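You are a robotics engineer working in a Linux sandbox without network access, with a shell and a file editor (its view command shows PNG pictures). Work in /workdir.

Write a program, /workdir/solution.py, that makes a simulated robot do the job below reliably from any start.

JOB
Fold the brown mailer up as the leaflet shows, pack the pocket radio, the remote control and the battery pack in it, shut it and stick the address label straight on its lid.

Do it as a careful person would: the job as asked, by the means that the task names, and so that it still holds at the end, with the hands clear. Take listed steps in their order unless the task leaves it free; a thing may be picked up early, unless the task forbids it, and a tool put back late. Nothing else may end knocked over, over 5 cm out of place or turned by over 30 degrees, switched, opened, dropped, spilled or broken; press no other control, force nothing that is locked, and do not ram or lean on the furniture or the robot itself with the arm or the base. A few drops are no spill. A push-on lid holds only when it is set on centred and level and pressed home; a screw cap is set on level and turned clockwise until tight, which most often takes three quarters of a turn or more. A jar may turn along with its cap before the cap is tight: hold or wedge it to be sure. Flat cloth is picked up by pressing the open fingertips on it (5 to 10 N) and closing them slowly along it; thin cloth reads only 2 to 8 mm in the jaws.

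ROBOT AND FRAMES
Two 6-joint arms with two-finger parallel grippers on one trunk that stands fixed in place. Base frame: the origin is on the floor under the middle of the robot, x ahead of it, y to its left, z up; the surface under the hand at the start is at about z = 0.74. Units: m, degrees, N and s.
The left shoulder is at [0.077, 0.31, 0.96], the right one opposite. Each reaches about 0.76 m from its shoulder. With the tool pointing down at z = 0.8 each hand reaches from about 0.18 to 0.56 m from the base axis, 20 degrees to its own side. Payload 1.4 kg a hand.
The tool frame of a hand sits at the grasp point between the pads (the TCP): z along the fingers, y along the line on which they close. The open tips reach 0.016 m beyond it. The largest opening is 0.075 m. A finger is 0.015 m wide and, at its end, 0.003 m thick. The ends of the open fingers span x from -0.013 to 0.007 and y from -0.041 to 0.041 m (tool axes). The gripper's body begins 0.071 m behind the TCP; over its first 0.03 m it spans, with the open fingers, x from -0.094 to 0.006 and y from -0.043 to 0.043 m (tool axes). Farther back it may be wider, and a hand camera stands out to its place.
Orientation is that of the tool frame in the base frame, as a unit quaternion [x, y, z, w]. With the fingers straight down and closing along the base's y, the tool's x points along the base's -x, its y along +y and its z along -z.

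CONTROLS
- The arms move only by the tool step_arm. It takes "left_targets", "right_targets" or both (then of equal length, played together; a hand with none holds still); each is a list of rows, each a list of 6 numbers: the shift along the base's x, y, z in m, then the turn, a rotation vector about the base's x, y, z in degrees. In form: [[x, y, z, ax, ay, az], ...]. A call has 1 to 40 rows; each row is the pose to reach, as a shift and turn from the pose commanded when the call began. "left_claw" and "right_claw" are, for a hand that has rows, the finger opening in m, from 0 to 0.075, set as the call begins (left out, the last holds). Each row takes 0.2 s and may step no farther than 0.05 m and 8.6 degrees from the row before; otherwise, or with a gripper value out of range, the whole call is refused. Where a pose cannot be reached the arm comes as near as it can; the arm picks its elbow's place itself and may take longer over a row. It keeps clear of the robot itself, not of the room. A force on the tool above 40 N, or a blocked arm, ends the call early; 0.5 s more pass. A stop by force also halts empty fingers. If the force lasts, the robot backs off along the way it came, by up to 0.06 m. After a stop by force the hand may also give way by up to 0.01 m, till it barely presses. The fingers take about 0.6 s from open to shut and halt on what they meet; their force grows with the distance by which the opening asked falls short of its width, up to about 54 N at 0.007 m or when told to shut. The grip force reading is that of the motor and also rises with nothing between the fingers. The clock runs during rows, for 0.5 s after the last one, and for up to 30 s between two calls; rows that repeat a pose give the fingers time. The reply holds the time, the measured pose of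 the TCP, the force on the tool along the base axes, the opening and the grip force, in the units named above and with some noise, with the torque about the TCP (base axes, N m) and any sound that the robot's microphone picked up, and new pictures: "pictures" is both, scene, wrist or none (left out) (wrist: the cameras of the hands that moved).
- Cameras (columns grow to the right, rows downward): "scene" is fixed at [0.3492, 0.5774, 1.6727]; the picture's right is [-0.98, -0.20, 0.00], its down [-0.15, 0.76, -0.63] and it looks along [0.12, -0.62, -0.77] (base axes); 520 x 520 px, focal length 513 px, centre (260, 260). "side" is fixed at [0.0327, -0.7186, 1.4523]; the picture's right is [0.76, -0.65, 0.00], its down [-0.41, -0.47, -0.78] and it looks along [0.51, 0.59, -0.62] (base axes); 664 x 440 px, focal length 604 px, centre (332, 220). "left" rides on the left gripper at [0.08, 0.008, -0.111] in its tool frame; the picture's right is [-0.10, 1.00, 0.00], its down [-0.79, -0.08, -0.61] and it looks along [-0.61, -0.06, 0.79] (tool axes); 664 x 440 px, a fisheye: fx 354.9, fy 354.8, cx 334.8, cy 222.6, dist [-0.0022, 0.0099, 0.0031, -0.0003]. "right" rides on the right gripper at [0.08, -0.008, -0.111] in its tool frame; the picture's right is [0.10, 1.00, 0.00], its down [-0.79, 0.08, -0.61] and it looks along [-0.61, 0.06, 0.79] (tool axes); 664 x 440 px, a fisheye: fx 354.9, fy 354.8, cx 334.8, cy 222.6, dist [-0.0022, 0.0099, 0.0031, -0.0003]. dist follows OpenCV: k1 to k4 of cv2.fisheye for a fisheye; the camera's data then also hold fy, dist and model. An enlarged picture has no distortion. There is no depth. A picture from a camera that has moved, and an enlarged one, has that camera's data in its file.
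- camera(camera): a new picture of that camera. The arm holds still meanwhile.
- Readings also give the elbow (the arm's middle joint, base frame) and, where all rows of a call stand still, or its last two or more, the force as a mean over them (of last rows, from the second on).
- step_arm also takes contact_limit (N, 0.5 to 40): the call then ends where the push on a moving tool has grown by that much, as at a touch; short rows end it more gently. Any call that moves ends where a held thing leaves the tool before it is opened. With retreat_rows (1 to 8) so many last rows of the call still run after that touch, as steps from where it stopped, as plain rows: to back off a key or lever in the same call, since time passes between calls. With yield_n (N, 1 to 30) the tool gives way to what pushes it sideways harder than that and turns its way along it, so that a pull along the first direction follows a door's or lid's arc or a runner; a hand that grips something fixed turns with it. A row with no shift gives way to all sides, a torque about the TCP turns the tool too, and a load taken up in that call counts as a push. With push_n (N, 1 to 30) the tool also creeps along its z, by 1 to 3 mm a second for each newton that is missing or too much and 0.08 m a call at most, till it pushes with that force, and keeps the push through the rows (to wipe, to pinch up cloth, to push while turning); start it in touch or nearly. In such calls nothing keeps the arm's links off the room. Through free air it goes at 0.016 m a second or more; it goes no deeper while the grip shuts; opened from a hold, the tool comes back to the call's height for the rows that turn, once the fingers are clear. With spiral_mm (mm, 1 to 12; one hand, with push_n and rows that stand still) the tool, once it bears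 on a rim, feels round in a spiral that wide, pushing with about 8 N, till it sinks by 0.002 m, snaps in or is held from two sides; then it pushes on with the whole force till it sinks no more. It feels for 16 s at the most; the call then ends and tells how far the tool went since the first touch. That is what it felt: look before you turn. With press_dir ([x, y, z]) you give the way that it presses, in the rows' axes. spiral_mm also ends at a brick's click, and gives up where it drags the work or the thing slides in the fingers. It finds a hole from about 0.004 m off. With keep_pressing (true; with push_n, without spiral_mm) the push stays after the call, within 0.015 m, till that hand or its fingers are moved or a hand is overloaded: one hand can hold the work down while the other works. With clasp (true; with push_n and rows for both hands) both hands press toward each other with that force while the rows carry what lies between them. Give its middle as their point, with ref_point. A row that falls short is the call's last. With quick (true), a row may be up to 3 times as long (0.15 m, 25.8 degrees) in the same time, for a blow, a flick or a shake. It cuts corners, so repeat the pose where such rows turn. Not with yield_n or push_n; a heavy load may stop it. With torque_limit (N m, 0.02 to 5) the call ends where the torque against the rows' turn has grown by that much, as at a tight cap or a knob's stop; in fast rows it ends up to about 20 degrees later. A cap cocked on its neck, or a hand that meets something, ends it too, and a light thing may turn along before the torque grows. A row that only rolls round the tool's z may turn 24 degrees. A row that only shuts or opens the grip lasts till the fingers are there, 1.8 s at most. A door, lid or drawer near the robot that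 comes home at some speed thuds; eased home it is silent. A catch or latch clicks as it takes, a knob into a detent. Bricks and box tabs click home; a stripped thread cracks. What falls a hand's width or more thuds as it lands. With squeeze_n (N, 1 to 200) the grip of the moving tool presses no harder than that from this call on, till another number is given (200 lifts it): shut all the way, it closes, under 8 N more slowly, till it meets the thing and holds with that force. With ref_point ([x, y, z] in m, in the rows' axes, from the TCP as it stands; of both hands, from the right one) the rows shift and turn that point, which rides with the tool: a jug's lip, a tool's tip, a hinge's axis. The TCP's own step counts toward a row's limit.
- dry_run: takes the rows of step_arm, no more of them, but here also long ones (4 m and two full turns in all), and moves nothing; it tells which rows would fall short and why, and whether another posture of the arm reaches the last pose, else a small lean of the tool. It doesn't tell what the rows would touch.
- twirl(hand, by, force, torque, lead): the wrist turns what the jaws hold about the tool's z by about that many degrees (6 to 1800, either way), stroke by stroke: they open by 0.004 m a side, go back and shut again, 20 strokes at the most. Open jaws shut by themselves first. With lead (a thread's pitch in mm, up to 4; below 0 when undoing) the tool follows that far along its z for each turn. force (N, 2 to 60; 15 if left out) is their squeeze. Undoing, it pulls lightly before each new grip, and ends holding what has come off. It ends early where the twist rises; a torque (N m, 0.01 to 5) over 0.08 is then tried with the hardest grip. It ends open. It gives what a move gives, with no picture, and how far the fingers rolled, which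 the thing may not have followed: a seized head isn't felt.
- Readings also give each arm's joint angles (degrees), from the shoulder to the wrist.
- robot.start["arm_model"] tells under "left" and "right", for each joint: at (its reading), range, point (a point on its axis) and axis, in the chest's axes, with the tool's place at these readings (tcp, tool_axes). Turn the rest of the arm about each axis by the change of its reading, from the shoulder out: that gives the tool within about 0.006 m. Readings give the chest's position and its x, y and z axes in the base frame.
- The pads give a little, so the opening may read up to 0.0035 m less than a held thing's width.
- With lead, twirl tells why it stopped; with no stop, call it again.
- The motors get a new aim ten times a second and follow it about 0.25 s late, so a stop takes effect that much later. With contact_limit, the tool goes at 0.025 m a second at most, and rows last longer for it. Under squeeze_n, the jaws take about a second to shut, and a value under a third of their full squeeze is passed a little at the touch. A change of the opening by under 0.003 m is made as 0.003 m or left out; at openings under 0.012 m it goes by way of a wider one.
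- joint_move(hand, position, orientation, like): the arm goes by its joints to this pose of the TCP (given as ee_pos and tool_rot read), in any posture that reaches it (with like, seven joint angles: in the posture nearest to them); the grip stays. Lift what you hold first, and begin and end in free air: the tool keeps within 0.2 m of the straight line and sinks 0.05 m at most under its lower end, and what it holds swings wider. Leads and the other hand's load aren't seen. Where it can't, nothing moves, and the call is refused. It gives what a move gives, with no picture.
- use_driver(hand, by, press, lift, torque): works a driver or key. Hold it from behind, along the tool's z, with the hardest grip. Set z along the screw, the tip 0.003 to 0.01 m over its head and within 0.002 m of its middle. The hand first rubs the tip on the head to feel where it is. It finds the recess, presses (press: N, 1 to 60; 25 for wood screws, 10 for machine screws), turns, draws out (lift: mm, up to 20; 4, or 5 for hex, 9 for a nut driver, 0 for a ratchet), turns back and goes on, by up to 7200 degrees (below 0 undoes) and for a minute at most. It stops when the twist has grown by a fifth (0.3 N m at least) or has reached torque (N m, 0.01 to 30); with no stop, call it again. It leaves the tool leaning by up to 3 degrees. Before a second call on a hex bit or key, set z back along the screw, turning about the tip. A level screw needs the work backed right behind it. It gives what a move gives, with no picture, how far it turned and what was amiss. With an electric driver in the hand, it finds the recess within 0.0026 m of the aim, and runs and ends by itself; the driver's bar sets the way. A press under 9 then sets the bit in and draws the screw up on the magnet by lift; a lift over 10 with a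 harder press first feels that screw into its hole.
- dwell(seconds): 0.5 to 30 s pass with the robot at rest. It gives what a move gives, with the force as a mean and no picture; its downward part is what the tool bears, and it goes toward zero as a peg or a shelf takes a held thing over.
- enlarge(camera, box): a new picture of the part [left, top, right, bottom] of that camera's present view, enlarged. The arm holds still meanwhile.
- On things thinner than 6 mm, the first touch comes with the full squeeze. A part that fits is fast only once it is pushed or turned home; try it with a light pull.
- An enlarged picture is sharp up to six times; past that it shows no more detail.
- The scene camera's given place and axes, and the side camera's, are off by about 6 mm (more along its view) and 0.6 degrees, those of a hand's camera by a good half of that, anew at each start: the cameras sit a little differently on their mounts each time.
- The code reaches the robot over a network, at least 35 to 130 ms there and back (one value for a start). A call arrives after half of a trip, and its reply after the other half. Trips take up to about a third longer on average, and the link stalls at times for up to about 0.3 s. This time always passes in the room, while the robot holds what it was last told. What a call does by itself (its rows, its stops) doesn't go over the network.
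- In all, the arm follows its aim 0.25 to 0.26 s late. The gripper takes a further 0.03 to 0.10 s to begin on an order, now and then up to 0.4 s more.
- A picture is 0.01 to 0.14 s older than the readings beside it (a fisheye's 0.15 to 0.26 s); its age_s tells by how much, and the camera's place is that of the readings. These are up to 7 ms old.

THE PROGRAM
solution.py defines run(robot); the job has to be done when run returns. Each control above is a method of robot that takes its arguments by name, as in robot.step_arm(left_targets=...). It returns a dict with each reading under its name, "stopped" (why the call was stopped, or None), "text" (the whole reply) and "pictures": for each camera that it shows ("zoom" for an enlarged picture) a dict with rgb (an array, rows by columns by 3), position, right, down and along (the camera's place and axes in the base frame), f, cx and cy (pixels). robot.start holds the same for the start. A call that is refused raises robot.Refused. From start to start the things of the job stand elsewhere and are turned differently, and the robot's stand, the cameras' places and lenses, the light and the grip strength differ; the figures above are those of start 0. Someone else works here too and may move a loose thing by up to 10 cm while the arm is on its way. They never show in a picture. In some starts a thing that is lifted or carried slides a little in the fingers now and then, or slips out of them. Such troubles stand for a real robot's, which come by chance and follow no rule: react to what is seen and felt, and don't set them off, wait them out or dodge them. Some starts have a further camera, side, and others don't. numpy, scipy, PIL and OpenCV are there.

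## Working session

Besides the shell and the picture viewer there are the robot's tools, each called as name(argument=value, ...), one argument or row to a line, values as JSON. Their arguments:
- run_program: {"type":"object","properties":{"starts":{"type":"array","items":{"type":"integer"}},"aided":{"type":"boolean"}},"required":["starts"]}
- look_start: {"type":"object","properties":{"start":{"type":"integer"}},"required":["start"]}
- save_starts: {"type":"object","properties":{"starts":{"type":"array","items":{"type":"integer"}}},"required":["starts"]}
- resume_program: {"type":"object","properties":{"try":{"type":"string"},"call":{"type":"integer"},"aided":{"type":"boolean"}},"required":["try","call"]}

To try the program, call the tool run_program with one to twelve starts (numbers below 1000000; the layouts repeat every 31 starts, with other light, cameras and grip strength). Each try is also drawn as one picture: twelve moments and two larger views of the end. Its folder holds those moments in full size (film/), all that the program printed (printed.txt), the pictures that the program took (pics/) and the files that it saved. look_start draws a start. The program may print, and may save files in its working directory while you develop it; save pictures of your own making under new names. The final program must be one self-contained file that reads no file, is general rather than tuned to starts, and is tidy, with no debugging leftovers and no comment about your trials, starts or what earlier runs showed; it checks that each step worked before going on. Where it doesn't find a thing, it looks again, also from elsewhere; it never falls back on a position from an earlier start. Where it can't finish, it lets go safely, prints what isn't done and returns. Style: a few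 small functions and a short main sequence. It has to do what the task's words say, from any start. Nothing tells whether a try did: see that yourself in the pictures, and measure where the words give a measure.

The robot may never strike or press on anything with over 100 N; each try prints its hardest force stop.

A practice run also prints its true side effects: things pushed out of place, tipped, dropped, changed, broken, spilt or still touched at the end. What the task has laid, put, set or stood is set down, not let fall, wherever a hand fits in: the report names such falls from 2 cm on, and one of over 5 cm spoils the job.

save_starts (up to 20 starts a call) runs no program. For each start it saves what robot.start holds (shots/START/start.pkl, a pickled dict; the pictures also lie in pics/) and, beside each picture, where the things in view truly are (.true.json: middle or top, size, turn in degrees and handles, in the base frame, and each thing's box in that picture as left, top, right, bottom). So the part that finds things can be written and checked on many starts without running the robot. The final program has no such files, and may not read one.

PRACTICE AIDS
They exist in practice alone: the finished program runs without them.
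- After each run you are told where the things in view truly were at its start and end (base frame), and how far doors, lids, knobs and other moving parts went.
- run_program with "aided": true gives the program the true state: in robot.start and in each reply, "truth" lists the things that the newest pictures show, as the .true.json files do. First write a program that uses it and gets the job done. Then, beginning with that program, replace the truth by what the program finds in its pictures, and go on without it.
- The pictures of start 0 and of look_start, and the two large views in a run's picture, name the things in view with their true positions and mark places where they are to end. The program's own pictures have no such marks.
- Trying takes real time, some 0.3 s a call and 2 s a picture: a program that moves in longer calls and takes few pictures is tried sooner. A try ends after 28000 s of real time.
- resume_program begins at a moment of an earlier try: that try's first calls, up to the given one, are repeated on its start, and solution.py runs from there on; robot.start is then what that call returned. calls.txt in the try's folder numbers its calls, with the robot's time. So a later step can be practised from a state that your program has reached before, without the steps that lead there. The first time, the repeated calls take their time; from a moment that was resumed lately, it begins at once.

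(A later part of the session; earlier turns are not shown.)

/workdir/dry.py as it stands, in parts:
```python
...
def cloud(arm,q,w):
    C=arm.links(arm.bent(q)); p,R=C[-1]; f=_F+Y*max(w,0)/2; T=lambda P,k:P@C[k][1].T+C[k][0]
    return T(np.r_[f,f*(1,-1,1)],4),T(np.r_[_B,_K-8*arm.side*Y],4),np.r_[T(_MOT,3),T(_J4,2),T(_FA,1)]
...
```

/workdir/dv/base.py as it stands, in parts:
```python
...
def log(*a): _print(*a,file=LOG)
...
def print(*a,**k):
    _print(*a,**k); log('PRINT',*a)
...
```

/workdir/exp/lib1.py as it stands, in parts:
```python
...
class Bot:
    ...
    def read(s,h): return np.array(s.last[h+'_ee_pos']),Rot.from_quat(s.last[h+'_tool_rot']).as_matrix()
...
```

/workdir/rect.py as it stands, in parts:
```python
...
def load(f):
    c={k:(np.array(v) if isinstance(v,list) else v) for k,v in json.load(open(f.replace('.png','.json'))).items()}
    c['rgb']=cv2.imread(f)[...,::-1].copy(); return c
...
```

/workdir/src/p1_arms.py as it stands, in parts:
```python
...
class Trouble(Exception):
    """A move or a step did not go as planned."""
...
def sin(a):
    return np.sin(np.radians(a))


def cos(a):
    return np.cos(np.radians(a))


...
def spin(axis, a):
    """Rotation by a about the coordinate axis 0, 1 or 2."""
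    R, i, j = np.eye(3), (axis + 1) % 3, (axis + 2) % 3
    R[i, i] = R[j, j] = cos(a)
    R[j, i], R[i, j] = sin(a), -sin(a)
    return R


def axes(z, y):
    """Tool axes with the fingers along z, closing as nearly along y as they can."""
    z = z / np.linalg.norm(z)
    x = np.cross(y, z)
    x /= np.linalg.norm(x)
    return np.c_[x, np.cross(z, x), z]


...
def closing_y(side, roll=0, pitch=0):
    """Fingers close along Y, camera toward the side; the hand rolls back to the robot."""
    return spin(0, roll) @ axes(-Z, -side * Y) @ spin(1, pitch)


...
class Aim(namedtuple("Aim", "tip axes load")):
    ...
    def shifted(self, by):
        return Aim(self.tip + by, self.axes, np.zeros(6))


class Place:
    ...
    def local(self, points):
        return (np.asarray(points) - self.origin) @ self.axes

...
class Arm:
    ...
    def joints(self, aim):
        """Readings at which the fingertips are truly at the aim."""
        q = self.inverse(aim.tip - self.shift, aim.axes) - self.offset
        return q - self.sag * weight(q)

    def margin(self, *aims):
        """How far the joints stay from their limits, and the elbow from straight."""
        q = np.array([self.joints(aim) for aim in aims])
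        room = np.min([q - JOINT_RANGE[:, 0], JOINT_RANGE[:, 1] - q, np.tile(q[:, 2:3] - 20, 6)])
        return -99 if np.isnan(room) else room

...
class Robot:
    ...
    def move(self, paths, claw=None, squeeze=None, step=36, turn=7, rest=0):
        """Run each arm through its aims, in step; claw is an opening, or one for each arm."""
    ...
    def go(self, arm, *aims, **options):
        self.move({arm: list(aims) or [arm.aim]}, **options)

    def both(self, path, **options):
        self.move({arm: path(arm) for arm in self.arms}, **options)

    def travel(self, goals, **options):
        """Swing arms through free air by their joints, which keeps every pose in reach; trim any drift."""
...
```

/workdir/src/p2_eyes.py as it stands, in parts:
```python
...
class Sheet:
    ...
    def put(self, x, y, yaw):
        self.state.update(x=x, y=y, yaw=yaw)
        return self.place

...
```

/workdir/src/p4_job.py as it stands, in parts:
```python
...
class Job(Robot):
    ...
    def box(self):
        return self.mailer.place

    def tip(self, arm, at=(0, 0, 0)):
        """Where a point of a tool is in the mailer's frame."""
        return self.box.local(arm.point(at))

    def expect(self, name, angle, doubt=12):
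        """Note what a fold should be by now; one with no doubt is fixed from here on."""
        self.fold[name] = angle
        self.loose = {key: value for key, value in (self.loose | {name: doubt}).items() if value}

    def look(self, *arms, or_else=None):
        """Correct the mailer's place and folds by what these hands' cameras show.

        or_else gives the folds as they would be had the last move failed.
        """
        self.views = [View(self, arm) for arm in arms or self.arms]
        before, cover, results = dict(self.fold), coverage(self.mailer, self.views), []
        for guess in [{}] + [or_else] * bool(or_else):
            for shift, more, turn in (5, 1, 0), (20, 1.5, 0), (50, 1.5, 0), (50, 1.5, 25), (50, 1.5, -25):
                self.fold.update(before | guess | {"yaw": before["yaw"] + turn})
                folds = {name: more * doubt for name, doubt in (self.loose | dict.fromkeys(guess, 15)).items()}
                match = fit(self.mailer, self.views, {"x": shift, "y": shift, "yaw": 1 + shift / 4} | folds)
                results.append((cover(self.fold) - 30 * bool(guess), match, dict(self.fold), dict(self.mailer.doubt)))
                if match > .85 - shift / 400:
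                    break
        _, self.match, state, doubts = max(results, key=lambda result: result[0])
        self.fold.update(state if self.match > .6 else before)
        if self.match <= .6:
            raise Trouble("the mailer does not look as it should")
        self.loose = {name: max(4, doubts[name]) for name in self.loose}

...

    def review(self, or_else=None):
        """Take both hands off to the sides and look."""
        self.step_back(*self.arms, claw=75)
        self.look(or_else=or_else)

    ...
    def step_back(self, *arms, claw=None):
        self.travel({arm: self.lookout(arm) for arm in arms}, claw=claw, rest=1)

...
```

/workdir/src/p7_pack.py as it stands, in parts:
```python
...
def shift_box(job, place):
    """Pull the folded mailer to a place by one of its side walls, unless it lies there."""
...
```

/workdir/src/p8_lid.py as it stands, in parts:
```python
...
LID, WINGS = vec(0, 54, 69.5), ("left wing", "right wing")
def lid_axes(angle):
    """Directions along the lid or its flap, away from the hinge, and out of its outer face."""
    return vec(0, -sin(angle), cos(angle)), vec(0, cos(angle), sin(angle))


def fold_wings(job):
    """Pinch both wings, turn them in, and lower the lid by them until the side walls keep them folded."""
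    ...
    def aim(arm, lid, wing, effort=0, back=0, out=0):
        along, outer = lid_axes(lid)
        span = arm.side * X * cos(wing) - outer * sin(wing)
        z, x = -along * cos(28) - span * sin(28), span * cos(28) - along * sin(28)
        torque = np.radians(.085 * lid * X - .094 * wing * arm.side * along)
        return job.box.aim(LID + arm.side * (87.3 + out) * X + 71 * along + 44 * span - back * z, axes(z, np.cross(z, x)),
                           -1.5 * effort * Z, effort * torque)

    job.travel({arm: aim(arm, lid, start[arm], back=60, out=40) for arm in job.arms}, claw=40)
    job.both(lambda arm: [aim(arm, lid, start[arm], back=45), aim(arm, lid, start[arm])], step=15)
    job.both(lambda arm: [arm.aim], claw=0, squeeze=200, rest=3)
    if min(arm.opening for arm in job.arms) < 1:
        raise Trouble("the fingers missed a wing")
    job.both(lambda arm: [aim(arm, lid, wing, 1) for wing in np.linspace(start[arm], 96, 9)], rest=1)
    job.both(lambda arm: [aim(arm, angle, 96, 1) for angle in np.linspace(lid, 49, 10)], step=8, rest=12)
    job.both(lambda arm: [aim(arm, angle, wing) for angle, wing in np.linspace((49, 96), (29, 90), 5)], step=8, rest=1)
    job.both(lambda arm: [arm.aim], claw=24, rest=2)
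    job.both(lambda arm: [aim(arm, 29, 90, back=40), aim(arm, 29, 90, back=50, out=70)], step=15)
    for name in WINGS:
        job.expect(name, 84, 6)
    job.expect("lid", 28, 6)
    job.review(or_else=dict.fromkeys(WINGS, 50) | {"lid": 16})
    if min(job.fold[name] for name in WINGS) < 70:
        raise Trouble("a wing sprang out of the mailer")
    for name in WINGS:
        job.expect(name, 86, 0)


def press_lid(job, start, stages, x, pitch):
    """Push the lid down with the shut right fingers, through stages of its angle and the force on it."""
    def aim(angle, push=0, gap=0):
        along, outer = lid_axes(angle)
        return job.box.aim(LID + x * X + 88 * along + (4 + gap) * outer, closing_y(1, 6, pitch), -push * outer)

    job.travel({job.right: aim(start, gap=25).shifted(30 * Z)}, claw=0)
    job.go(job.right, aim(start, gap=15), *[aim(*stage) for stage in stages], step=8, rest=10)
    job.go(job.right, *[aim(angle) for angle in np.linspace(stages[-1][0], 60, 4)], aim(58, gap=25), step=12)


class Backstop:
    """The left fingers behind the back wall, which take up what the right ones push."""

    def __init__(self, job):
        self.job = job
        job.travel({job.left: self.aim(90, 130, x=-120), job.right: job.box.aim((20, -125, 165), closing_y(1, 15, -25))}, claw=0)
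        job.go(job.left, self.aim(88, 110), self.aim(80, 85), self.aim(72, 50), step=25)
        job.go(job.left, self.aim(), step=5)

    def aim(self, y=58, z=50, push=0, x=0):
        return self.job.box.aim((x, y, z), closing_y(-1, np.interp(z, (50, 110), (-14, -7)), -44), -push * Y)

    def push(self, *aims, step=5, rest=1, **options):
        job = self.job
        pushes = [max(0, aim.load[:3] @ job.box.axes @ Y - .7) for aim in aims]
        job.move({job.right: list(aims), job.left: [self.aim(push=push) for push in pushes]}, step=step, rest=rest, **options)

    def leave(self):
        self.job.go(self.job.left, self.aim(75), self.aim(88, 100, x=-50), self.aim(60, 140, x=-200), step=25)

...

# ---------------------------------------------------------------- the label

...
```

View /workdir/runs/120_start14/film.png

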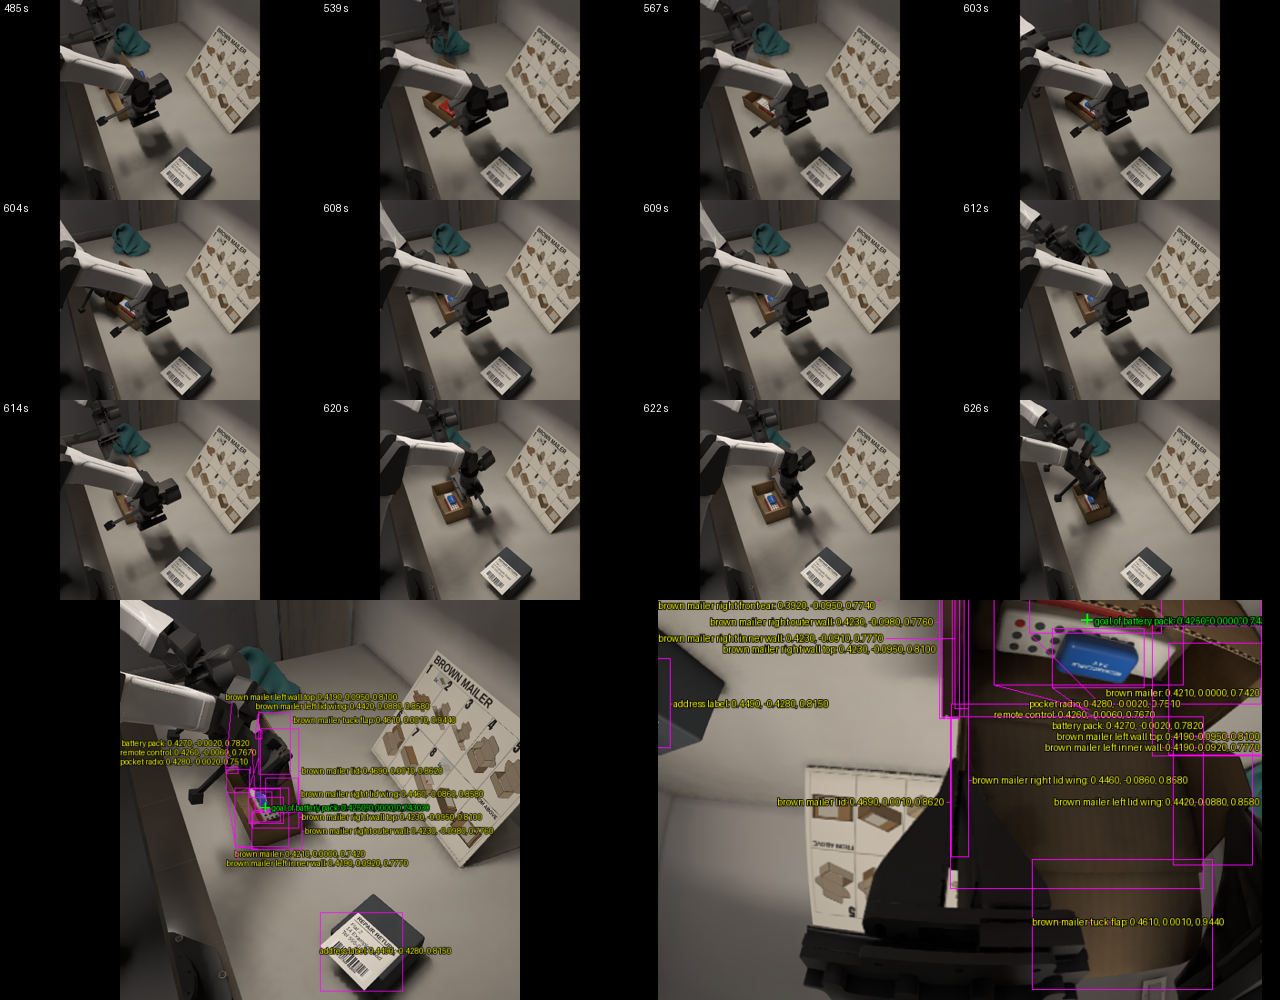

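```bash
cd /workdir && cat > /tmp/t1.py <<'E'
import sys; sys.argv=['x','14','-later','-zzz']
exec(open('/workdir/dry.py').read())
job.mailer.put(421,-2,-90)
def aim(arm, lid, wing, p=28, s=71, d=44,tw=0):
    along, outer = lid_axes(lid)
    span = arm.side * X * cos(wing) - outer * sin(wing)
    z, x = -along * cos(p) - span * sin(p), span * cos(p) - along * sin(p)
    return job.box.aim(LID + arm.side * (87.3) * X + s * along + d * span, axes(z, np.cross(z, x)))
for bx in (421,450):
 job.mailer.put(bx,-2,-90)
 for p in (28,15,0,40):
  for lid,wing in ((6,90),(6,96),(20,96),(35,96),(49,96),(29,90)):
    A={a:aim(a,lid,wing,p) for a in job.arms}; C={a:np.vstack(cloud(a,a.joints(A[a]),2)) for a in job.arms}
    if np.isnan(C[job.left]).any(): print('nan'); continue
    d,j=cKDTree(C[job.left]).query(C[job.right]); k=d.argmin()
    print(bx,p,lid,wing,'d',round(d[k]),job.box.local(C[job.right][k]).round(),k,len(C[job.right]),job.right.joints(A[job.right]).round())
print(len(_F)*2,len(_B)+len(_K),len(_MOT),len(_J4))
E
python3 /tmp/t1.py | cut -c1-150; grep -l "near the other" runs/*/printed.txt | head -20
```

```text
calls 50 rows 587
421 28 6 90 d 30 [ 15.  -7. 345.] 1099 1672 [ 35.  17. 109.  25. 109.  30.]
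421 28 6 96 d 10 [  4.  -7. 342.] 1099 1672 [ 36.  18. 107.  28. 112.  37.]
421 28 20 96 d 9 [  4. -76. 323.] 1099 1672 [ 42.  12. 126.   4. 122.  37.]
421 28 35 96 d 17 [   8. -129.  282.] 1111 1672 [ 48.  15. 142. -28. 134.  34.]
421 28 49 96 d 42 [  21. -178.  244.] 1111 1672 [ 53.  32. 151. -71. 144.  23.]
421 28 29 90 d 35 [  18. -116.  306.] 1099 1672 [ 45.  11. 139. -18. 126.  28.]
421 15 6 90 d 31 [ 16.  38. 350.] 1087 1672 [ 32.  25.  93.  43. 101.  30.]
421 15 6 96 d 20 [ 10.  37. 349.] 1087 1672 [ 32.  26.  92.  44. 102.  37.]
421 15 20 96 d 16 [  8. -27. 329.] 1099 1672 [ 37.  16. 114.  21. 112.  38.]
421 15 35 96 d 17 [  8. -96. 303.] 1099 1672 [ 43.  12. 133.  -5. 123.  38.]
421 15 49 96 d 27 [  13. -139.  262.] 1111 1672 [ 49.  19. 146. -38. 134.  33.]
421 15 29 90 d 28 [ 14. -69. 317.] 1099 1672 [ 40.  12. 127.   4. 117.  31.]
421 0 6 90 d 35 [ 17.  94. 330.] 1087 1672 [28. 39. 72. 64. 93. 28.]
421 0 6 96 d 35 [ 17.  94. 330.] 1087 1672 [28. 39. 72. 64. 93. 34.]
421 0 20 96 d 29 [ 15.  26. 335.] 1087 1672 [ 33.  25.  98.  40. 101.  37.]
421 0 35 96 d 26 [ 13. -40. 311.] 1099 1672 [ 38.  16. 119.  16. 111.  39.]
421 0 49 96 d 27 [ 14. -99. 286.] 1099 1672 [ 43.  14. 136. -11. 121.  38.]
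421 0 29 90 d 26 [ 13. -12. 318.] 1099 1672 [ 36.  18. 111.  26. 106.  32.]
421 40 6 90 d 33 [ 16. -53. 342.] 1099 1672 [ 39.  11. 122.   7. 117.  29.]
421 40 6 96 d 6 [  0. -52. 338.] 1099 1672 [ 40.  14. 119.  11. 121.  36.]
421 40 20 96 d 9 [   3. -107.  304.] 1111 1672 [ 46.  12. 136. -16. 132.  34.]
421 40 35 96 d 29 [  14. -166.  266.] 1111 1672 [ 52.  24. 149. -57. 143.  25.]
421 40 49 96 d 3 [  -1. -159.  453.] 1455 1672 [  56.   51.  149. -109.  150.    7.]
421 40 29 90 d 51 [  25. -145.  286.] 1111 1672 [ 48.  16. 148. -45. 134.  22.]
450 28 6 90 d 35 [ 18.  -5. 346.] 1099 1672 [ 33.  22. 103.  26. 108.  28.]
450 28 6 96 d 14 [  7.  -5. 343.] 1099 1672 [ 34.  23. 100.  28. 111.  35.]
450 28 20 96 d 15 [  7. -73. 325.] 1099 1672 [ 39.  16. 121.   3. 120.  34.]
450 28 35 96 d 25 [  12. -126.  285.] 1111 1672 [ 44.  18. 138. -30. 131.  30.]
450 28 49 96 d 50 [  25. -176.  246.] 1111 1672 [ 49.  34. 147. -71. 140.  21.]
450 28 29 90 d 42 [  21. -113.  309.] 1099 1672 [ 41.  15. 134. -19. 123.  25.]
450 15 6 90 d 36 [ 18.  40. 351.] 1087 1672 [ 30.  31.  85.  45. 100.  28.]
450 15 6 96 d 24 [ 12.  40. 349.] 1087 1672 [ 30.  32.  84.  47. 102.  35.]
450 15 20 96 d 21 [ 10. -24. 330.] 1099 1672 [ 35.  21. 108.  22. 110.  36.]
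450 15 35 96 d 24 [ 12. -92. 305.] 1099 1672 [ 40.  16. 128.  -6. 121.  35.]
450 15 49 96 d 35 [  18. -136.  265.] 1111 1672 [ 45.  22. 141. -39. 131.  30.]
450 15 29 90 d 34 [ 17. -66. 319.] 1099 1672 [ 37.  16. 122.   4. 115.  29.]
450 0 6 90 d 39 [ 19.  96. 330.] 1087 1672 [27. 46. 60. 69. 93. 27.]
450 0 6 96 d 39 [ 19.  96. 330.] 1087 1672 [27. 46. 60. 69. 93. 33.]
450 0 20 96 d 34 [ 17.  28. 335.] 1087 1672 [ 30.  30.  90.  42. 100.  35.]
450 0 35 96 d 31 [ 15. -36. 312.] 1099 1672 [ 35.  20. 114.  16. 109.  36.]
450 0 49 96 d 34 [ 17. -95. 288.] 1099 1672 [ 40.  18. 131. -11. 119.  35.]
450 0 29 90 d 32 [ 16.  -9. 319.] 1099 1672 [ 33.  23. 105.  27. 105.  30.]
450 40 6 90 d 39 [ 19. -50. 344.] 1099 1672 [ 36.  16. 117.   7. 115.  27.]
450 40 6 96 d 9 [  3. -49. 340.] 1099 1672 [ 37.  18. 114.  11. 119.  34.]
450 40 20 96 d 15 [   7. -114.  313.] 1099 1672 [ 43.  16. 132. -18. 129.  31.]
450 40 35 96 d 37 [  18. -163.  268.] 1111 1672 [ 48.  27. 145. -58. 139.  22.]
450 40 49 96 d 2 [ -15. -171.  530.] 1534 1672 [  51.   51.  145. -105.  145.    6.]
450 40 29 90 d 58 [  29. -142.  288.] 1111 1672 [ 44.  19. 143. -45. 131.  19.]
624 463 180 180
runs/120_start14/printed.txt
```

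```bash
cd /workdir && cat > /tmp/t1.py <<'E'
import sys; sys.argv=['x','14','-later','-zzz']
exec(open('/workdir/dry.py').read())
def aim(arm, lid, wing, p=28, s=71, d=44,lean=0):
    along, outer = lid_axes(lid)
    span = arm.side * X * cos(wing) - outer * sin(wing)
    z, x = -along * cos(p) - span * sin(p), span * cos(p) - along * sin(p)
    return job.box.aim(LID + arm.side * (87.3) * X + s * along + d * span, spin(1,arm.side*lean)@axes(z, np.cross(z, x)))
for bx in (415,430):
 job.mailer.put(bx,-2,-90)
 for lean in (0,5,8,11):
  o=[]
  for lid,wing in ((6,90),(6,96),(20,96),(35,96),(49,96),(29,90)):
    A={a:aim(a,lid,wing,lean=lean) for a in job.arms}; C={a:np.vstack(cloud(a,a.joints(A[a]),2)) for a in job.arms}
    d,j=cKDTree(C[job.left]).query(C[job.right]); k=d.argmin()
    o.append('%d/%d'%(d[k],job.right.margin(A[job.right])))
  print(bx,lean,*o)
E
python3 /tmp/t1.py | cut -c1-150; grep -A8 "pinch" runs/084*/printed.txt | cut -c1-250 | head -12
```

```text
calls 50 rows 587
415 0 29/63 8/60 8/47 15/31 40/17 33/35
415 5 65/61 42/63 38/44 40/29 57/15 62/32
415 8 87/59 64/61 58/43 56/27 65/13 80/31
415 11 103/57 86/59 77/41 71/26 68/12 94/29
430 0 32/63 10/60 11/50 19/33 45/17 37/37
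430 5 68/64 45/64 42/47 44/31 61/15 66/34
430 8 89/62 67/64 61/45 60/30 65/13 83/33
430 11 103/60 86/62 81/43 75/28 68/12 94/31
pinch [-130.   52.  141.] [131.  51. 140.] 0.002 0.002  M=(-1, -8, 4, -84.0, 2) rwato=85 lwato=92 rbaea=90 rouwa=90 rinwa=94 louwa=90 li=3 lbaea=90 linwa=87
fold [-84.   8. 139.] [ 82.   6. 138.] 0.002 0.002  M=(-1, 0, 1, -89.0, 0) rliwi=96 lliwi=96 rwato=85 lwato=92 li=4 rinwa=94 rouwa=90 linwa=87 louwa=90
49 [-82. -27.  85.] [ 83. -28.  82.] 0.002 0.002  M=(0, 3, 1, -90.0, 0) rliwi=95 lliwi=97 rwato=85 lwato=92 lfrea=90 rinwa=94 rouwa=90 louwa=90 frwa=89 li=48 linwa=87
rest [-159.  -52.  133.] [160. -53. 132.] 0.0238 0.0238  M=(-1, 3, 1, -90.0, 0) rliwi=86 lliwi=86 rwato=85 lwato=92 rouwa=90 louwa=90 rinwa=94 li=28 frwa=89 linwa=87
```

```bash
cd /workdir && python3 - <<'E'
p='src/p8_lid.py'; s=open(p).read()
s=s.replace("""        return job.box.aim(LID + arm.side * (87.3 + out) * X + 71 * along + 44 * span - back * z, axes(z, np.cross(z, x)),
                           -1.5 * effort * Z, effort * torque)
""","""        apart = spin(1, arm.side * wing / 12)
        return job.box.aim(LID + arm.side * (87.3 + out) * X + 71 * along + 44 * span - back * z, apart @ axes(z, np.cross(z, x)),
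                           -1.5 * effort * Z, effort * torque)
""")
s=s.replace("job.both(lambda arm: [arm.aim], claw=0, squeeze=200, rest=3)\n    if min(arm.opening for arm in job.arms) < 1:","job.both(lambda arm: [arm.aim], claw=0, squeeze=25, rest=5)\n    if min(arm.opening for arm in job.arms) < 1:")
open(p,'w').write(s)
E
./b w; cat lg
```

```text
1847 solution.py
#!/bin/bash
# ./lg RUN_startN [from-call to-call] : overview (STEP/LOOK/PRINT) or the moves between two calls
f=$(ls -d /workdir/runs/$1*|head -1)/log.txt
if [ -z "$2" ]; then grep -v '^  ' $f | sed 's/<drive:[0-9]*//; s/ [0-9.]*s \[/ [/; s/  */ /g; s/\[ /[/g; s/ \]/]/g; s/~[0-9]*//g' | cut -c1-${W:-210}; grep '!!' $f | cut -c1-200
else awk -v a=$2 -v b=$3 '/^  #/{n=substr($1,2)+0} n>=a&&n<=b' $f | sed 's/<[a-z_]*:[0-9]*//g; s/  */ /g; s/\[ /[/g; s/ \]/]/g' | cut -c1-${W:-170}; fi
```

resume_program(
  try="119_start14",
  call=422,
  aided=true,
)

```text
start 14: the program ran to its end; ended at 713 s after 83 calls; force stops 0; side effects: none; picture: runs/121_start14/film.png
truly, at the start (base frame, m): brown mailer middle [0.376, -0.081, 0.741], turned -82.0 degrees; pocket radio middle [0.334, 0.216, 0.748], turned -82.0 degrees; brown mailer inside top [0.38, -0.08, 0.743], turned -82.0 degrees; remote control middle [0.462, 0.275, 0.748], turned -116.0 degrees; battery pack middle [0.545, 0.192, 0.748], turned -96.0 degrees; address label middle [0.449, -0.428, 0.815], turned -71.0 degrees; brown mailer front wall middle [0.289, -0.093, 0.741], turned to 0.0 degrees (shut 90.0, open 0.0); brown mailer right front ear middle [0.306, -0.21, 0.741], turned to -0.0 degrees (shut 90.0, open 0.0); brown mailer right outer wall middle [0.393, -0.212, 0.741], turned to -0.0 degrees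 (shut 90.0, open 0.0); brown mailer left front ear middle [0.274, 0.025, 0.741], turned to -0.0 degrees (shut 90.0, open 0.0); brown mailer right wall top middle [0.398, -0.249, 0.741], turned to 0.0 degrees (shut 90.0, open 0.0); brown mailer back wall middle [0.463, -0.069, 0.741], turned to -0.0 degrees (shut 90.0, open 0.0); brown mailer left outer wall middle [0.358, 0.05, 0.741], turned to -0.0 degrees (shut 90.0, open 0.0); brown mailer right back ear middle [0.477, -0.187, 0.741], turned to 0.0 degrees (shut 90.0, open 0.0); brown mailer right inner wall middle [0.403, -0.286, 0.741], turned to 0.0 degrees (shut 90.0, open 0.0); brown mailer left wall top middle [0.353, 0.087, 0.741], turned to 0.0 degrees (shut 90.0, open 0.0)
truly, at the end (base frame, m): brown mailer middle [0.443, 0.0, 0.741], turned -82.0 degrees; pocket radio middle [0.452, -0.001, 0.751], turned -82.0 degrees; brown mailer inside top [0.447, 0.001, 0.743], turned -82.0 degrees; remote control middle [0.475, -0.001, 0.767], turned 97.0 degrees; battery pack middle [0.471, 0.0, 0.782], turned -83.0 degrees; address label middle [0.449, -0.428, 0.815], turned -71.0 degrees; brown mailer left lid wing middle [0.447, 0.103, 0.851], turned to 56.6 degrees (shut 90.0, open 0.0); brown mailer right lid wing middle [0.475, -0.099, 0.852], turned to 51.6 degrees (shut 90.0, open 0.0); brown mailer right wall top middle [0.456, -0.094, 0.81], turned to 85.8 degrees (shut 90.0, open 0.0); brown mailer left wall top middle [0.431, 0.095, 0.81], turned to 85.9 degrees (shut 90.0, open 0.0); brown mailer right outer wall middle [0.456, -0.097, 0.776], turned to 89.6 degrees (shut 90.0, open 0.0); brown mailer left outer wall middle [0.43, 0.098, 0.776], turned to 89.6 degrees (shut 90.0, open 0.0);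 brown mailer right inner wall middle [0.455, -0.09, 0.777], turned to 93.6 degrees (shut 90.0, open 0.0); brown mailer left inner wall middle [0.431, 0.091, 0.777], turned to 93.5 degrees (shut 90.0, open 0.0); brown mailer tuck flap middle [0.432, -0.001, 0.911], turned to 63.3 degrees (shut 90.0, open 0.0); brown mailer front wall middle [0.39, -0.007, 0.775], turned to 90.0 degrees (shut 90.0, open 0.0)
truly, parts that move: brown mailer front wall turns from 90 (shut) to 0 (open) degrees: 0 at the start, 0 to 91.2 on the way, 90 at the end; brown mailer right front ear turns from 90 (shut) to 0 (open) degrees: -0 at the start, -0 to 89.5 on the way, 89.5 at the end; brown mailer right outer wall turns from 90 (shut) to 0 (open) degrees: -0 at the start, -0 to 89.6 on the way, 89.6 at the end; brown mailer left front ear turns from 90 (shut) to 0 (open) degrees: -0 at the start, -0 to -0 on the way, -0 at the end; brown mailer right wall top turns from 90 (shut) to 0 (open) degrees: 0 at the start, 0 to 85.8 on the way, 85.8 at the end; brown mailer back wall turns from 90 (shut) to 0 (open) degrees: -0 at the start, -0 to 91.1 on the way, 89 at the end; brown mailer left outer wall turns from 90 (shut) to 0 (open) degrees: -0 at the start, -0 to 89.8 on the way, 89.6 at the end; brown mailer right back ear turns from 90 (shut) to 0 (open) degrees: 0 at the start, 0 to 89.5 on the way, 89.5 at the end
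FAILED 8 shut the lid does not stay shut
```

```bash
cd /workdir && python3 - <<'E'
import re
L=open('runs/121_start14/log.txt').read().split('\n')
out=[]
for l in L:
    if l.startswith('  #'): out.append(re.sub(r'<[a-z_]*:[0-9]*','',re.sub(' +',' ',l)).replace('[ ','[').replace(' ]',']'))
    elif l.startswith('    W'): out[-1]+=' |'+re.sub(' +',' ',l[5:])
    else: out.append(l[:150])
print('\n'.join(o[:230] for o in out[10:]))
E
```

```text
 #441 t618 fold_wings:1531 L[-199 41 193]>[-200 42 195] o39.8 f[1 1 -2] s1 R[199 41 193]>[199 41 193] o39.8 f[0 1 -1] s3  | li=6 [ 2. -3. 0.]
 #443 t620 fold_wings:1532 L[-131 46 140]>[-131 47 143] o39.8 f[1 1 -3] s2 R[131 46 140]>[132 47 139] o39.8 f[0 0 -1] s3  | li=6 [ 2. -3. 0.]
 #445 t624 fold_wings:1533 L[-131 46 140]>[-131 46 139] o2.2 f[1 0 -1] s2 R[131 46 140]>[132 47 138] o2.5 f[0 0 -1] s2  | li=6 [ 2. -3. 0.]
 #447 t628 fold_wings:1536 L[-83 3 135]>[-85 6 136] o3.4 f[2 0 -3] s2 R[83 3 135]>[85 6 136] o3.6 f[-1 0 -3] s3  | Rwi=97 Lwi=97 li=4 [ 3. -2. -1.]
 #449 t633 fold_wings:1537 L[-83 -28 83]>[-81 -27 86] o3.1 f[1 1 0] s5 R[83 -28 83]>[83 -27 87] o3.4 f[-1 1 -2] s3  | Rwi=101 Lwi=102 li=46 [ 1. -2. -1.]
 #451 t635 fold_wings:1538 L[-87 -19 110]>[-86 -19 112] o3.1 f[1 4 -3] s2 R[87 -19 110]>[87 -18 112] o3.4 f[-1 2 -3] s3  | Rwi=92 Lwi=93 li=27 [ 1. -2. -1.]
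 #453 t637 fold_wings:1539 L[-87 -19 110]>[-87 -18 112] o24.1 f[1 2 -1] s2 R[87 -19 110]>[89 -16 112] o24.4 f[0 -1 0] s2  | Lwi=86 Rwi=85 li=25 [ 4. -1. -3.]
 #455 t639 fold_wings:1540 L[-157 -61 137]>[-157 -60 141] o24.1 f[1 3 -2] s5 R[157 -61 137]>[158 -61 137] o24.4 f[1 -3 2] s2  | Lwi=86 Rwi=85 li=25 [ 4. -1. -3.]
 #457 t642 fold_wings:1544 L[-190 -35 150]>[-189 -34 153] o75.0 f[1 1 -1] s4 R[190 -35 150]>[191 -35 151] o75.0 f[0 0 -1] s3  | Lwi=86 Rwi=85 li=25 [ 4. -1. -3.]
LOOK 1 #460 fold_wings:1544<shut:1626 m0.89 0.8s [418.3  -1.8 -89.9] > [414.3  -2.5 -87.3] err [ 0.3 -1.5 -0.3] fr=89>89(?)~1 ba=89>89(?)~0 li=28>29(2
 #461 t646 press_lid:1557 R[8 37 191]>[8 38 190] o5.9 f[0 0 -1] s2  | li=25 [ 0. -9. -0.]
 #463 t653 press_lid:1558 R[8 -34 78]>[4 -23 83] o0.0 f[2 -3 -2] s3  | li=85 [ 3. -9. 1.]
 #465 t656 press_lid:1559 R[8 -5 141]>[9 -4 140] o0.0 f[0 0 0] s5  | li=59 [ 4. -9. 1.]
LOOK 2 #467 shut:1630 m0.93 0.2s [414.3  -2.5 -87.3] > [411.    2.6 -87.8] err [ 1.  -4.4  0.2] fr=89>89(89)~1 ba=89>89(91)~0 li=57>61(59)~0 Lfrea=90>
 #468 t659 __init__:1567 L[-120 90 130]>[-120 91 131] o15.1 f[0 0 0] s6 R[20 -125 165]>[20 -124 164] o0.0 f[1 -1 1] s5  | li=59 [ 1. -4. 0.]
 #470 t662 __init__:1568 L[0 72 50]>[2 75 53] o0.0 f[1 0 -1] s2  | li=59 [ 1. -4. 0.]
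 #472 t663 __init__:1569 L[0 58 50]>[-1 60 49] o0.0 f[0 0 0] s7  | li=59 [ 1. -4. 0.]
 #474 t664 push:1577 R[-4 -68 170]>[-5 -67 169] o0.0 f[0 0 0] s3 L[0 58 50]>[-1 60 49] o0.0 f[0 0 0] s4  | li=59 [ 1. -4. 0.]
 #476 t671 push:1577 R[-4 -89 43]>[-3 -87 49] o0.0 f[-2 6 -9] s9 L[0 58 50]>[0 57 50] o0.0 f[0 -3 0] s3  | fl=49 li=86 [ 1. -4. 0.]
 #478 t674 push:1577 R[-4 -125 150]>[-3 -125 149] o0.0 f[1 0 1] s2 L[0 58 50]>[0 60 51] o0.0 f[0 0 0] s1  | li=63 fl=24 [ 1. -4. 0.]
 #480 t677 push:1577 R[-4 -108 98]>[-3 -108 96] o0.0 f[1 -1 2] s3 L[0 58 50]>[0 60 51] o0.0 f[0 0 0] s2  | fl=24 li=63 [ 1. -4. 0.]
 #482 t683 push:1577 R[-4 -34 78]>[5 -30 77] o0.0 f[-2 5 -2] s5 L[0 58 50]>[2 64 52] o0.0 f[-1 -5 0] s4  | fl=114 li=37 [-6. -0. -4.]
 #484 t685 push:1577 R[-4 -105 125]>[-3 -105 125] o0.0 f[0 0 1] s3 L[0 58 50]>[1 64 53] o0.0 f[0 -1 0] s2  | li=37 fl=62 [-3. -0. -4.]
 #486 t688 push:1577 R[8 -33 162]>[10 -47 154] o39.8 f[-2 4 -2] s3 L[0 58 50]>[2 70 54] o0.0 f[-1 -3 0] s4  | fl=75 li=18 Lwi=58 [-11. 4. -9.]
 #488 t691 push:1577 R[8 -14 123]>[12 -16 118] o39.8 f[-1 6 -2] s6 L[0 58 50]>[2 63 54] o0.0 f[0 -5 -1] s5  | fl=126 li=7 Lwi=58 Rwi=57 [ -5. 11. -17.]
 #490 t694 push:1577 R[8 -31 76]>[15 -18 80] o39.8 f[-1 2 -1] s3 L[0 58 50]>[1 57 52] o0.0 f[0 -4 -1] s1  | li=8 fl=108 [ 0. 11. -15.]
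 #492 t697 push:1577 R[8 -42 155]>[10 -43 153] o40.0 f[0 0 1] s3 L[0 58 50]>[0 59 54] o0.0 f[1 0 -1] s3  | fl=56 li=14 Lwi=58 [ 2. 11. -14.]
 #494 t700 leave:1580 L[-200 60 140]>[-201 59 138] o0.0 f[0 0 1] s5  | fl=56 li=14 Lwi=58 Rwi=57 [ 2. 11. -14.]
 #496 t701 press_lid:1557 R[0 -8 169]>[-1 -12 169] o15.7 f[0 1 -1] s4  | fl=59 li=11 Lwi=58 Rwi=57 [ 1. 10. -14.]
 #498 t707 press_lid:1558 R[0 -34 74]>[19 -54 42] o0.0 f[1 0 0] s1  | fl=97 Lwi=57 li=21 [-20. 7. -9.]
 #500 t710 press_lid:1559 R[0 -5 141]>[2 -5 139] o0.0 f[-1 1 -1] s7  | fl=55 li=11 Lwi=57 Rwi=56 [-31. 2. -5.]
 #502 t713 shut:1642 L[-190 -35 150]>[-190 -33 151] o75.0 f[0 0 -1] s1 R[190 -35 150]>[191 -36 149] o75.0 f[0 0 0] s2  | Lwi=57 Rwi=52 fl=63 [-32. 3. -6.]
LOOK 3 #505 shut:1642 m0.91 0.9s [411.    2.6 -87.8] > [440.9  -1.7 -82.8] err [-2.1 -1.7 -0.8] fr=89>89(90)~1 ba=89>89(?)~0 li=91>22(?)~0 fl=89>63(63
PRINT FAILED 8 shut the lid does not stay shut
FAILED the lid does not stay shut
```

```bash
cd /workdir && grep -n "^def " exp/s3.py exp/s4.py | cut -c1-120; ls runs/094*/ runs/093*/; 
```

```text
exp/s3.py:1:def T(b,name,cams=('side','scene')):
exp/s3.py:5:def pack(b,xy,yaw,width,goal,pitch,zrel=0):
exp/s3.py:13:def lid_back(b,h,X=-45,to=-58,s=90):
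exp/s3.py:19:def lidpt(t,X,s,m): return np.array([X,54,69.5])+s*np.array([0,-sd(t),cd(t)])+m*np.array([0,-cd(t),-sd(t)])
exp/s3.py:20:def wings(b,t0,t1=50,lean=52,top=102):
exp/s3.py:32:def wings(b,t0,t1=42,top=96,p=34,s=68,d=42,cx=.415):
exp/s3.py:47:def back_off(b,h,out,w=.02):
exp/s3.py:49:def flap(b,h,t0=42,X=10,d=47):
exp/s3.py:66:def pack(b,xy,yaw,width,goal,pitch,zrel=0,roll=0,proll=20):
exp/s3.py:73:def wings(b,t0,t1=49,t2=29,top=96,p=28,s=71,d=44,cx=.425):
exp/s3.py:88:def pack(b,xy,yaw,width,goal,pitch,zrel=0,roll=0,proll=4,turn=0):
exp/s3.py:96:def wings(b,t0,t1=49,t2=29,top=96,p=28,s=71,d=44,cx=.425):
exp/s3.py:111:def flap(b,h,t0=28,X=10,d=47):
exp/s3.py:130:def flap(b,h,t0=28,X=8,d=47):
exp/s3.py:150:def flap2(b,h,X=8,d=50,roll=14):
exp/s3.py:162:def ang(b,name,df):
exp/s3.py:167:def flap2(b,h,X=0,d=50):
exp/s3.py:195:def tuck(b,h,t,ph0,X=0,d=38):
exp/s3.py:213:def tuck(b,h,t,ph0,X=0,d=43,pitch=-25):
exp/s4.py:1:def HH(sg,pitch,roll=0): R=rv([roll,0,0])@frame((0,0,-1),(0,-sg,0))@rv([0,pitch,0]); return dict(z=R[:,2],y=
exp/s4.py:2:def force(b,h):
exp/s4.py:5:def few(b,tag,keys=('tuck flap','lid')):
exp/s4.py:12:def shut(b,X=-4):
exp/s4.py:39:def fork(b,t=41,X=12,XL=0,d=34,w=40,roll=28,pitch=-35):
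exp/s4.py:57:def lab(b,tag,P):
exp/s4.py:63:def HL(roll,pitch): R=rv([roll,0,0])@frame((0,0,-1),(0,1,0))@rv([0,pitch,0]); return dict(z=R[:,2],y=R[:,1]
exp/s4.py:64:def pick_label(b,roll=68,pitch=20):
exp/s4.py:72:def pick_label(b,roll=68,pitch=20):
exp/s4.py:81:def lab(b,tag,P):
exp/s4.py:87:def pick_label(b,roll=75,pitch=20):
exp/s4.py:96:def pick_label(b,roll=82,pitch=10):
exp/s4.py:105:def pick_label(b,roll=75,pitch=0,X=-42):
exp/s4.py:115:def pick_label(b,roll=72,pitch=20,X=-42):
exp/s4.py:124:def put_label(b,roll=60,pitch=20,X=-22):
exp/s4.py:131:def pick_label(b,roll=72,pitch=20,X=-42):
exp/s4.py:141:def pick_label(b,roll=72,pitch=20,X=42):
exp/s4.py:152:def put_label(b,roll=60,pitch=20,X=62):
runs/093_start14/:
calls.txt
film
film.png
pics
printed.txt
solution.py
state.pkl

runs/094_start14/:
calls.txt
film
film.png
pics
printed.txt
solution.py
state.pkl
```

```bash
cd /workdir && sed -n '39,56p' exp/s4.py | cut -c1-330; cut -c1-200 runs/094_start14/printed.txt | head -12; tail -8 runs/094_start14/solution.py | cut -c1-200
```

```text
def fork(b,t=41,X=12,XL=0,d=34,w=40,roll=28,pitch=-35):
    h,o='right','left'; W=b.W; H=lambda pitch,roll=0:HH(1,pitch,roll)
    def P(t,ph,off=0,N=0,T=0):
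        a=t+ph; u=np.array([0,-sd(a),cd(a)]); n=np.array([0,cd(a),sd(a)]); R=frame(**H(pitch,roll))
        return W(lidpt(t,X,105,0)+u*d+n*(1.4+off),F=-n*N+u*T,f=np.array([5,w/2,0]),**H(pitch,roll))
    B=lambda F=0,Y=58:W((XL,Y,50),F=(0,-F,0),**HH(-1,-42,-14))
    def go(way,t,ph,back=True,**k):
        b.ang=dict(TRAY,lid=t,flap=ph,wingL=88,wingR=88)
        if back: k[o]=[B(max(0,way[-1][2][:3]@b.M[:,1]-.7))]
        b.go(**{h:way},**dict(dict(step=.005,hold=1),**k)); few(b,(t,ph))
    go([P(t,50,25),P(t,58,6)],t,63,step=.012,right_claw=w/1e3)
    go([P(t,63),P(t,75,0,2),P(t,90,0,3.5,-1)],t,90); go([P(t+2,105,0,4.5),P(t+4,120,0,5)],t+4,120)
    go([P(55,120,0,5,1.5)],55,120); go([P(66,114,0,4.5,2)],66,114)
    go([P(66,114,14),P(50,90,30)],66,100,step=.012)
    b.go(left=[B(0,75),W((-50,85,100),**HH(-1,-38,-9)),W((-200,60,140),**HH(-1,-38,-9))],step=.02,right=[b.aim[h]],right_claw=0); few(b,'free')
    L=lambda t,off=0,F=0:W(lidpt(t,0,90,-4-off),F=(0,-F*cd(t),-F*sd(t)),**H(-25,6))
    go([L(62,20),L(70,0,1),L(80,0,2),L(90,0,3)],90,90,back=False,step=.008); go([L(90,0,10)],90,90,back=False,hold=10)
    go([L(90),L(90,50)],90,90,back=False,step=.01,hold=10)
(41, 63) R [  9. -34. 161.] [-1.  1. -1.] L [ 1. 59. 50.] [-0. -0.  0.] {'M': (1, -1, 1, -88.0), 'tuc': 63, 'lid': 39}
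(41, 90) R [ 10. -27. 136.] [-1.  4. -2.] L [ 3. 54. 49.] [-1. -2.  0.] {'M': (1, -4, 1, -86.0), 'tuc': 95, 'lid': 43}
(45, 120) R [ 11. -13. 124.] [-2.  7. -3.] L [ 3. 54. 48.] [-2. -4.  1.] {'M': (2, -3, 2, -86.0), 'tuc': 124, 'lid': 46}
(55, 120) R [ 11. -15. 111.] [-1.  5. -3.] L [ 3. 54. 48.] [-1. -4.  1.] {'M': (2, -3, 1, -86.0), 'tuc': 126, 'lid': 48}
(66, 114) R [ 10. -17.  98.] [-1.  4. -4.] L [ 3. 54. 48.] [-1. -4.  1.] {'M': (2, -3, 1, -86.0), 'tuc': 129, 'lid': 57}
(66, 100) R [  8. -58. 143.] [ 1. -1.  1.] L [ 0. 56. 47.] [-0.  0. -0.] {'M': (1, -20, 1, -87.0), 'tuc': 108, 'lid': 56}
free R [  8. -57. 143.] [0. 0. 0.] L [-200.   58.  135.] [-1.  1.  2.] {'M': (1, -20, 1, -87.0), 'tuc': 108, 'lid': 56}
(90, 90) R [ -3. -32.  75.] [ 1. -2. -2.] L [-200.   58.  135.] [-0.  1.  2.] {'M': (1, -20, 1, -87.0), 'lid': 89, 'tuc': 90}
(90, 90) R [ -2. -33.  71.] [ 2. -2. -7.] L [-200.   58.  135.] [-0.  1.  2.] {'M': (1, -20, 1, -87.0), 'lid': 91, 'tuc': 88}
(90, 90) R [  1. -37. 122.] [ 0. -0.  1.] L [-200.   58.  135.] [-1.  0.  2.] {'M': (1, -20, 1, -87.0), 'lid': 91, 'tuc': 88}
    go([P(66,114,14),P(50,90,30)],66,100,step=.012)
    b.go(left=[B(0,75),W((-50,85,100),**HH(-1,-38,-9)),W((-200,60,140),**HH(-1,-38,-9))],step=.02,right=[b.aim[h]],right_claw=0); few(b,'free')
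    L=lambda t,off=0,F=0:W(lidpt(t,0,90,-4-off),F=(0,-F*cd(t),-F*sd(t)),**H(-25,6))
    go([L(62,20),L(70,0,1),L(80,0,2),L(90,0,3)],90,90,back=False,step=.008); go([L(90,0,10)],90,90,back=False,hold=10)
    go([L(90),L(90,50)],90,90,back=False,step=.01,hold=10)
FROM='093'
def run(robot):
    b=start14(robot); b.locate(); fork(b)
```

```bash
cd /workdir && python3 - <<'E'
p='src/p8_lid.py'; s=open(p).read()
a=s.index("    for name in WINGS:\n        job.expect(name, 84, 6)"); b=s.index("# ---------------------------------------------------------------- the label")
new='''    for name in WINGS:
        job.expect(name, 86, 0)
    check_lid(job, (27, job.fold["flap"]), arms=job.arms)


def check_lid(job, *states, arms=()):
    """Step back and see in which of these states (angles of lid and flap) the lid is, and that its wings are in."""
    folds = [{"lid": lid, "flap": flap} for lid, flap in states]
    for name, angle in folds[0].items():
        job.expect(name, angle, 10)
    job.step_back(*arms or [job.right], claw=75)
    job.look(*arms or [job.right], or_else=folds[1:] + [dict.fromkeys(WINGS, 55) | {"lid": 12}])
    if min(job.fold[name] for name in WINGS) < 70:
        raise Trouble("a wing sprang out of the mailer")


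def come_over(job, aim, claw=0):
    """Bring the right hand in from its side, clear of the lid's edge."""
    job.travel({job.right: aim.shifted(job.box.axes @ (150, 0, 20))}, claw=claw)
    job.go(job.right, aim.shifted(20 * Z), aim)


def press_lid(job, stages, x, pitch):
    """Push the lid down with the shut right fingers, through stages of its angle and the force on it."""
    def aim(angle, push=0, gap=0):
        along, outer = lid_axes(angle)
        return job.box.aim(LID + x * X + 88 * along + (4 + gap) * outer, closing_y(1, 6, pitch), -push * outer)

    come_over(job, aim(job.fold["lid"], gap=25))
    job.go(job.right, *[aim(*stage) for stage in stages], step=8, rest=10)
    job.go(job.right, *[aim(angle) for angle in np.linspace(stages[-1][0], 60, 4)], aim(58, gap=25), step=12)
    job.go(job.right, job.box.aim((130, -5, 165), closing_y(1, 6, pitch)))


class Backstop:
    """The left fingers behind the back wall, which take up what the right ones push."""

    def __init__(self, job):
        self.job = job
        if job.tip(job.left)[2] > 70:
            job.travel({job.left: self.aim(90, 130, x=-140)}, claw=0)
            job.go(job.left, self.aim(88, 110), self.aim(80, 85), self.aim(72, 50), step=25)
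        job.go(job.left, self.aim(), step=5)

    def aim(self, y=58, z=50, push=0, x=0):
        return self.job.box.aim((x, y, z), closing_y(-1, np.interp(z, (50, 110), (-14, -7)), -44), -push * Y)

    def push(self, *aims, step=5, rest=1, **options):
        job = self.job
        pushes = [max(0, aim.load[:3] @ job.box.axes @ Y - .7) for aim in aims]
        job.move({job.right: list(aims), job.left: [self.aim(push=push) for push in pushes]}, step=step, rest=rest, **options)

    def leave(self):
        self.job.go(self.job.left, self.aim(75), self.aim(88, 100, x=-50), self.aim(75, 140, x=-200), step=25)


def on_flap(job, lid, flap, radius, tool, gap, push=0, drag=0, x=-4, at=(0, 0, 0)):
    """Aim for a point of the right fingers on the outer face of the tuck flap."""
    along, outer = lid_axes(lid + flap)
    return job.box.aim(LID + x * X + 105 * lid_axes(lid)[0] + radius * along + gap * outer, tool, drag * along - push * outer, at=at)


def crease_flap(job):
    """Bear on the flap with the lid down until its crease gives, then push its end in under the lid."""
    def on_face(lid, flap, push=0, gap=3):
        return on_flap(job, lid, flap, 50, closing_y(1, 14, -25), gap, push)

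    def at_end(y, z, push=0):
        return job.box.aim((-4, y, z), closing_y(1, 20, -22), (0, push, -push / 10))

    if job.fold["lid"] < 52:
        press_lid(job, [(angle, (angle - 28) / 20) for angle in np.linspace(job.fold["lid"], 87, 8)], 8, -35)
        check_lid(job, (58, job.fold["flap"]))
    stop = Backstop(job)
    come_over(job, on_face(job.fold["lid"], job.fold["flap"], gap=25))
    stop.push(*[on_face(*stage) for stage in ((job.fold["lid"], job.fold["flap"]), (70, 2, 1), (80, 4, 2), (88, 8, 3),
                                              (88, 20, 4), (88, 32, 5), (87, 46, 6))], step=8, rest=8)
    stop.push(on_face(88, 22), on_face(70, 22), on_face(60, 20, gap=15), at_end(-125, 150), step=12)
    stop.push(at_end(-125, 98), at_end(-108, 98), step=15)
    stop.push(at_end(-100, 94, 5), at_end(-88, 86, 6), at_end(-72, 80, 5.5), at_end(-56, 78, 5), at_end(-42, 78, 4.5),
              at_end(-34, 78, 4.5), rest=8)
    stop.push(at_end(-50, 80, 2), at_end(-75, 95), at_end(-105, 125), step=12)
    job.go(job.right, job.right.aim.shifted(job.box.axes @ (130, 0, 25)))
    check_lid(job, (39, 63), (58, 25))
    if job.fold["flap"] < 50:
        raise Trouble("the flap would not fold")


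def tuck_flap(job):
    """With one finger on the flap and the other over the lid, steer the flap's end inside the front wall."""
    def aim(lid, flap, push=0, drag=0, gap=1.4):
        return on_flap(job, lid, flap, 34, closing_y(1, 28, -35), gap, push, drag, 12, (5, 20, 0))

    stop, lid, flap = Backstop(job), job.fold["lid"], job.fold["flap"]
    come_over(job, aim(lid, flap - 13, gap=26), 40)
    stop.push(aim(lid, flap - 5, gap=7), step=12)
    stop.push(aim(lid, flap), aim((lid + 41) / 2, flap + 12, 2), aim(41, 90, 3.5, -1), aim(43, 105, 4.5), aim(45, 120, 5))
    stop.push(aim(55, 120, 5, 1.5), aim(66, 114, 4.5, 2), aim(74, 108, 4.5, 2))
    stop.push(aim(72, 106, gap=6), aim(66, 100, gap=10).shifted(25 * Z), aim(60, 100, gap=10).shifted(50 * Z), step=12)
    job.go(job.right, job.right.aim.shifted(job.box.axes @ (130, 0, 10)))
    check_lid(job, (62, 105), (45, 65))
    if job.fold["flap"] < 85:
        raise Trouble("the flap did not go in")
    stop.leave()


def shut(job):
    """Fold the wings in, crease and tuck the flap, and press the lid home."""
    if job.fold["flap"] < 85 and abs(job.box.pose - (425, 0, -90)).max() > 0:
        shift_box(job, (max(415, job.edge + 75), 0, -90))
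    if min(job.fold[name] for name in WINGS) < 70:
        fold_wings(job)
    if job.fold["flap"] < 50:
        crease_flap(job)
    if job.fold["flap"] < 85:
        tuck_flap(job)
    press_lid(job, [(job.fold["lid"], 0), (80, 2), (90, 3), (90, 10)], 0, -25)
    check_lid(job, (91, 89), (62, 105), (50, 65), arms=job.arms)
    if job.fold["lid"] < 86:
        raise Trouble("the lid does not stay shut")
    job.expect("lid", 91, 0)
    job.expect("flap", 89, 0)


'''
s=s[:a]+new+s[b:]
s=s.replace('''    if job.fold["flap"] < 85 and abs(job.box.pose - (425, 0, -90)).max() > 0:
        shift_box(job, (max(415, job.edge + 75), 0, -90))
    if min(job.fold[name] for name in WINGS) < 70:
        fold_wings(job)''','''    if min(job.fold[name] for name in WINGS) < 70:
        shift_box(job, (max(415, job.edge + 75), 0, -90))
        fold_wings(job)''')
open(p,'w').write(s)
p='src/p4_job.py'; s=open(p).read()
s=s.replace("def look(self, *arms, or_else=None):","def look(self, *arms, or_else=()):").replace("or_else gives the folds as they would be had the last move failed.","or_else lists other states, as they would be had the last move failed.").replace("for guess in [{}] + [or_else] * bool(or_else):","for guess in {}, *or_else:")
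s=s.replace("def review(self, or_else=None):","def review(self, *or_else):").replace("self.look(or_else=or_else)","self.look(or_else=or_else)")
open(p,'w').write(s)
E
grep -n "or_else" src/*.py
```

```text
src/p4_job.py:36:    def look(self, *arms, or_else=()):
src/p4_job.py:39:        or_else lists other states, as they would be had the last move failed.
src/p4_job.py:43:        for guess in {}, *or_else:
src/p4_job.py:63:    def review(self, *or_else):
src/p4_job.py:66:        self.look(or_else=or_else)
src/p5_walls.py:45:        job.review(or_else=before)
src/p5_walls.py:139:    def steady(self, angle, rest=87, or_else=None):
src/p5_walls.py:142:        self.job.look(self.job.other(self.arm), or_else=or_else)
src/p6_sides.py:123:    job.review(or_else={name: 0})
src/p6_sides.py:235:    job.review(or_else=dict.fromkeys(names, 45) | ({} if second else {"back": 50}))
src/p7_pack.py:13:        job.review(or_else={key: before[key] for key in ("x", "y", "yaw")})
src/p8_lid.py:47:    job.look(*arms or [job.right], or_else=folds[1:] + [dict.fromkeys(WINGS, 55) | {"lid": 12}])
```

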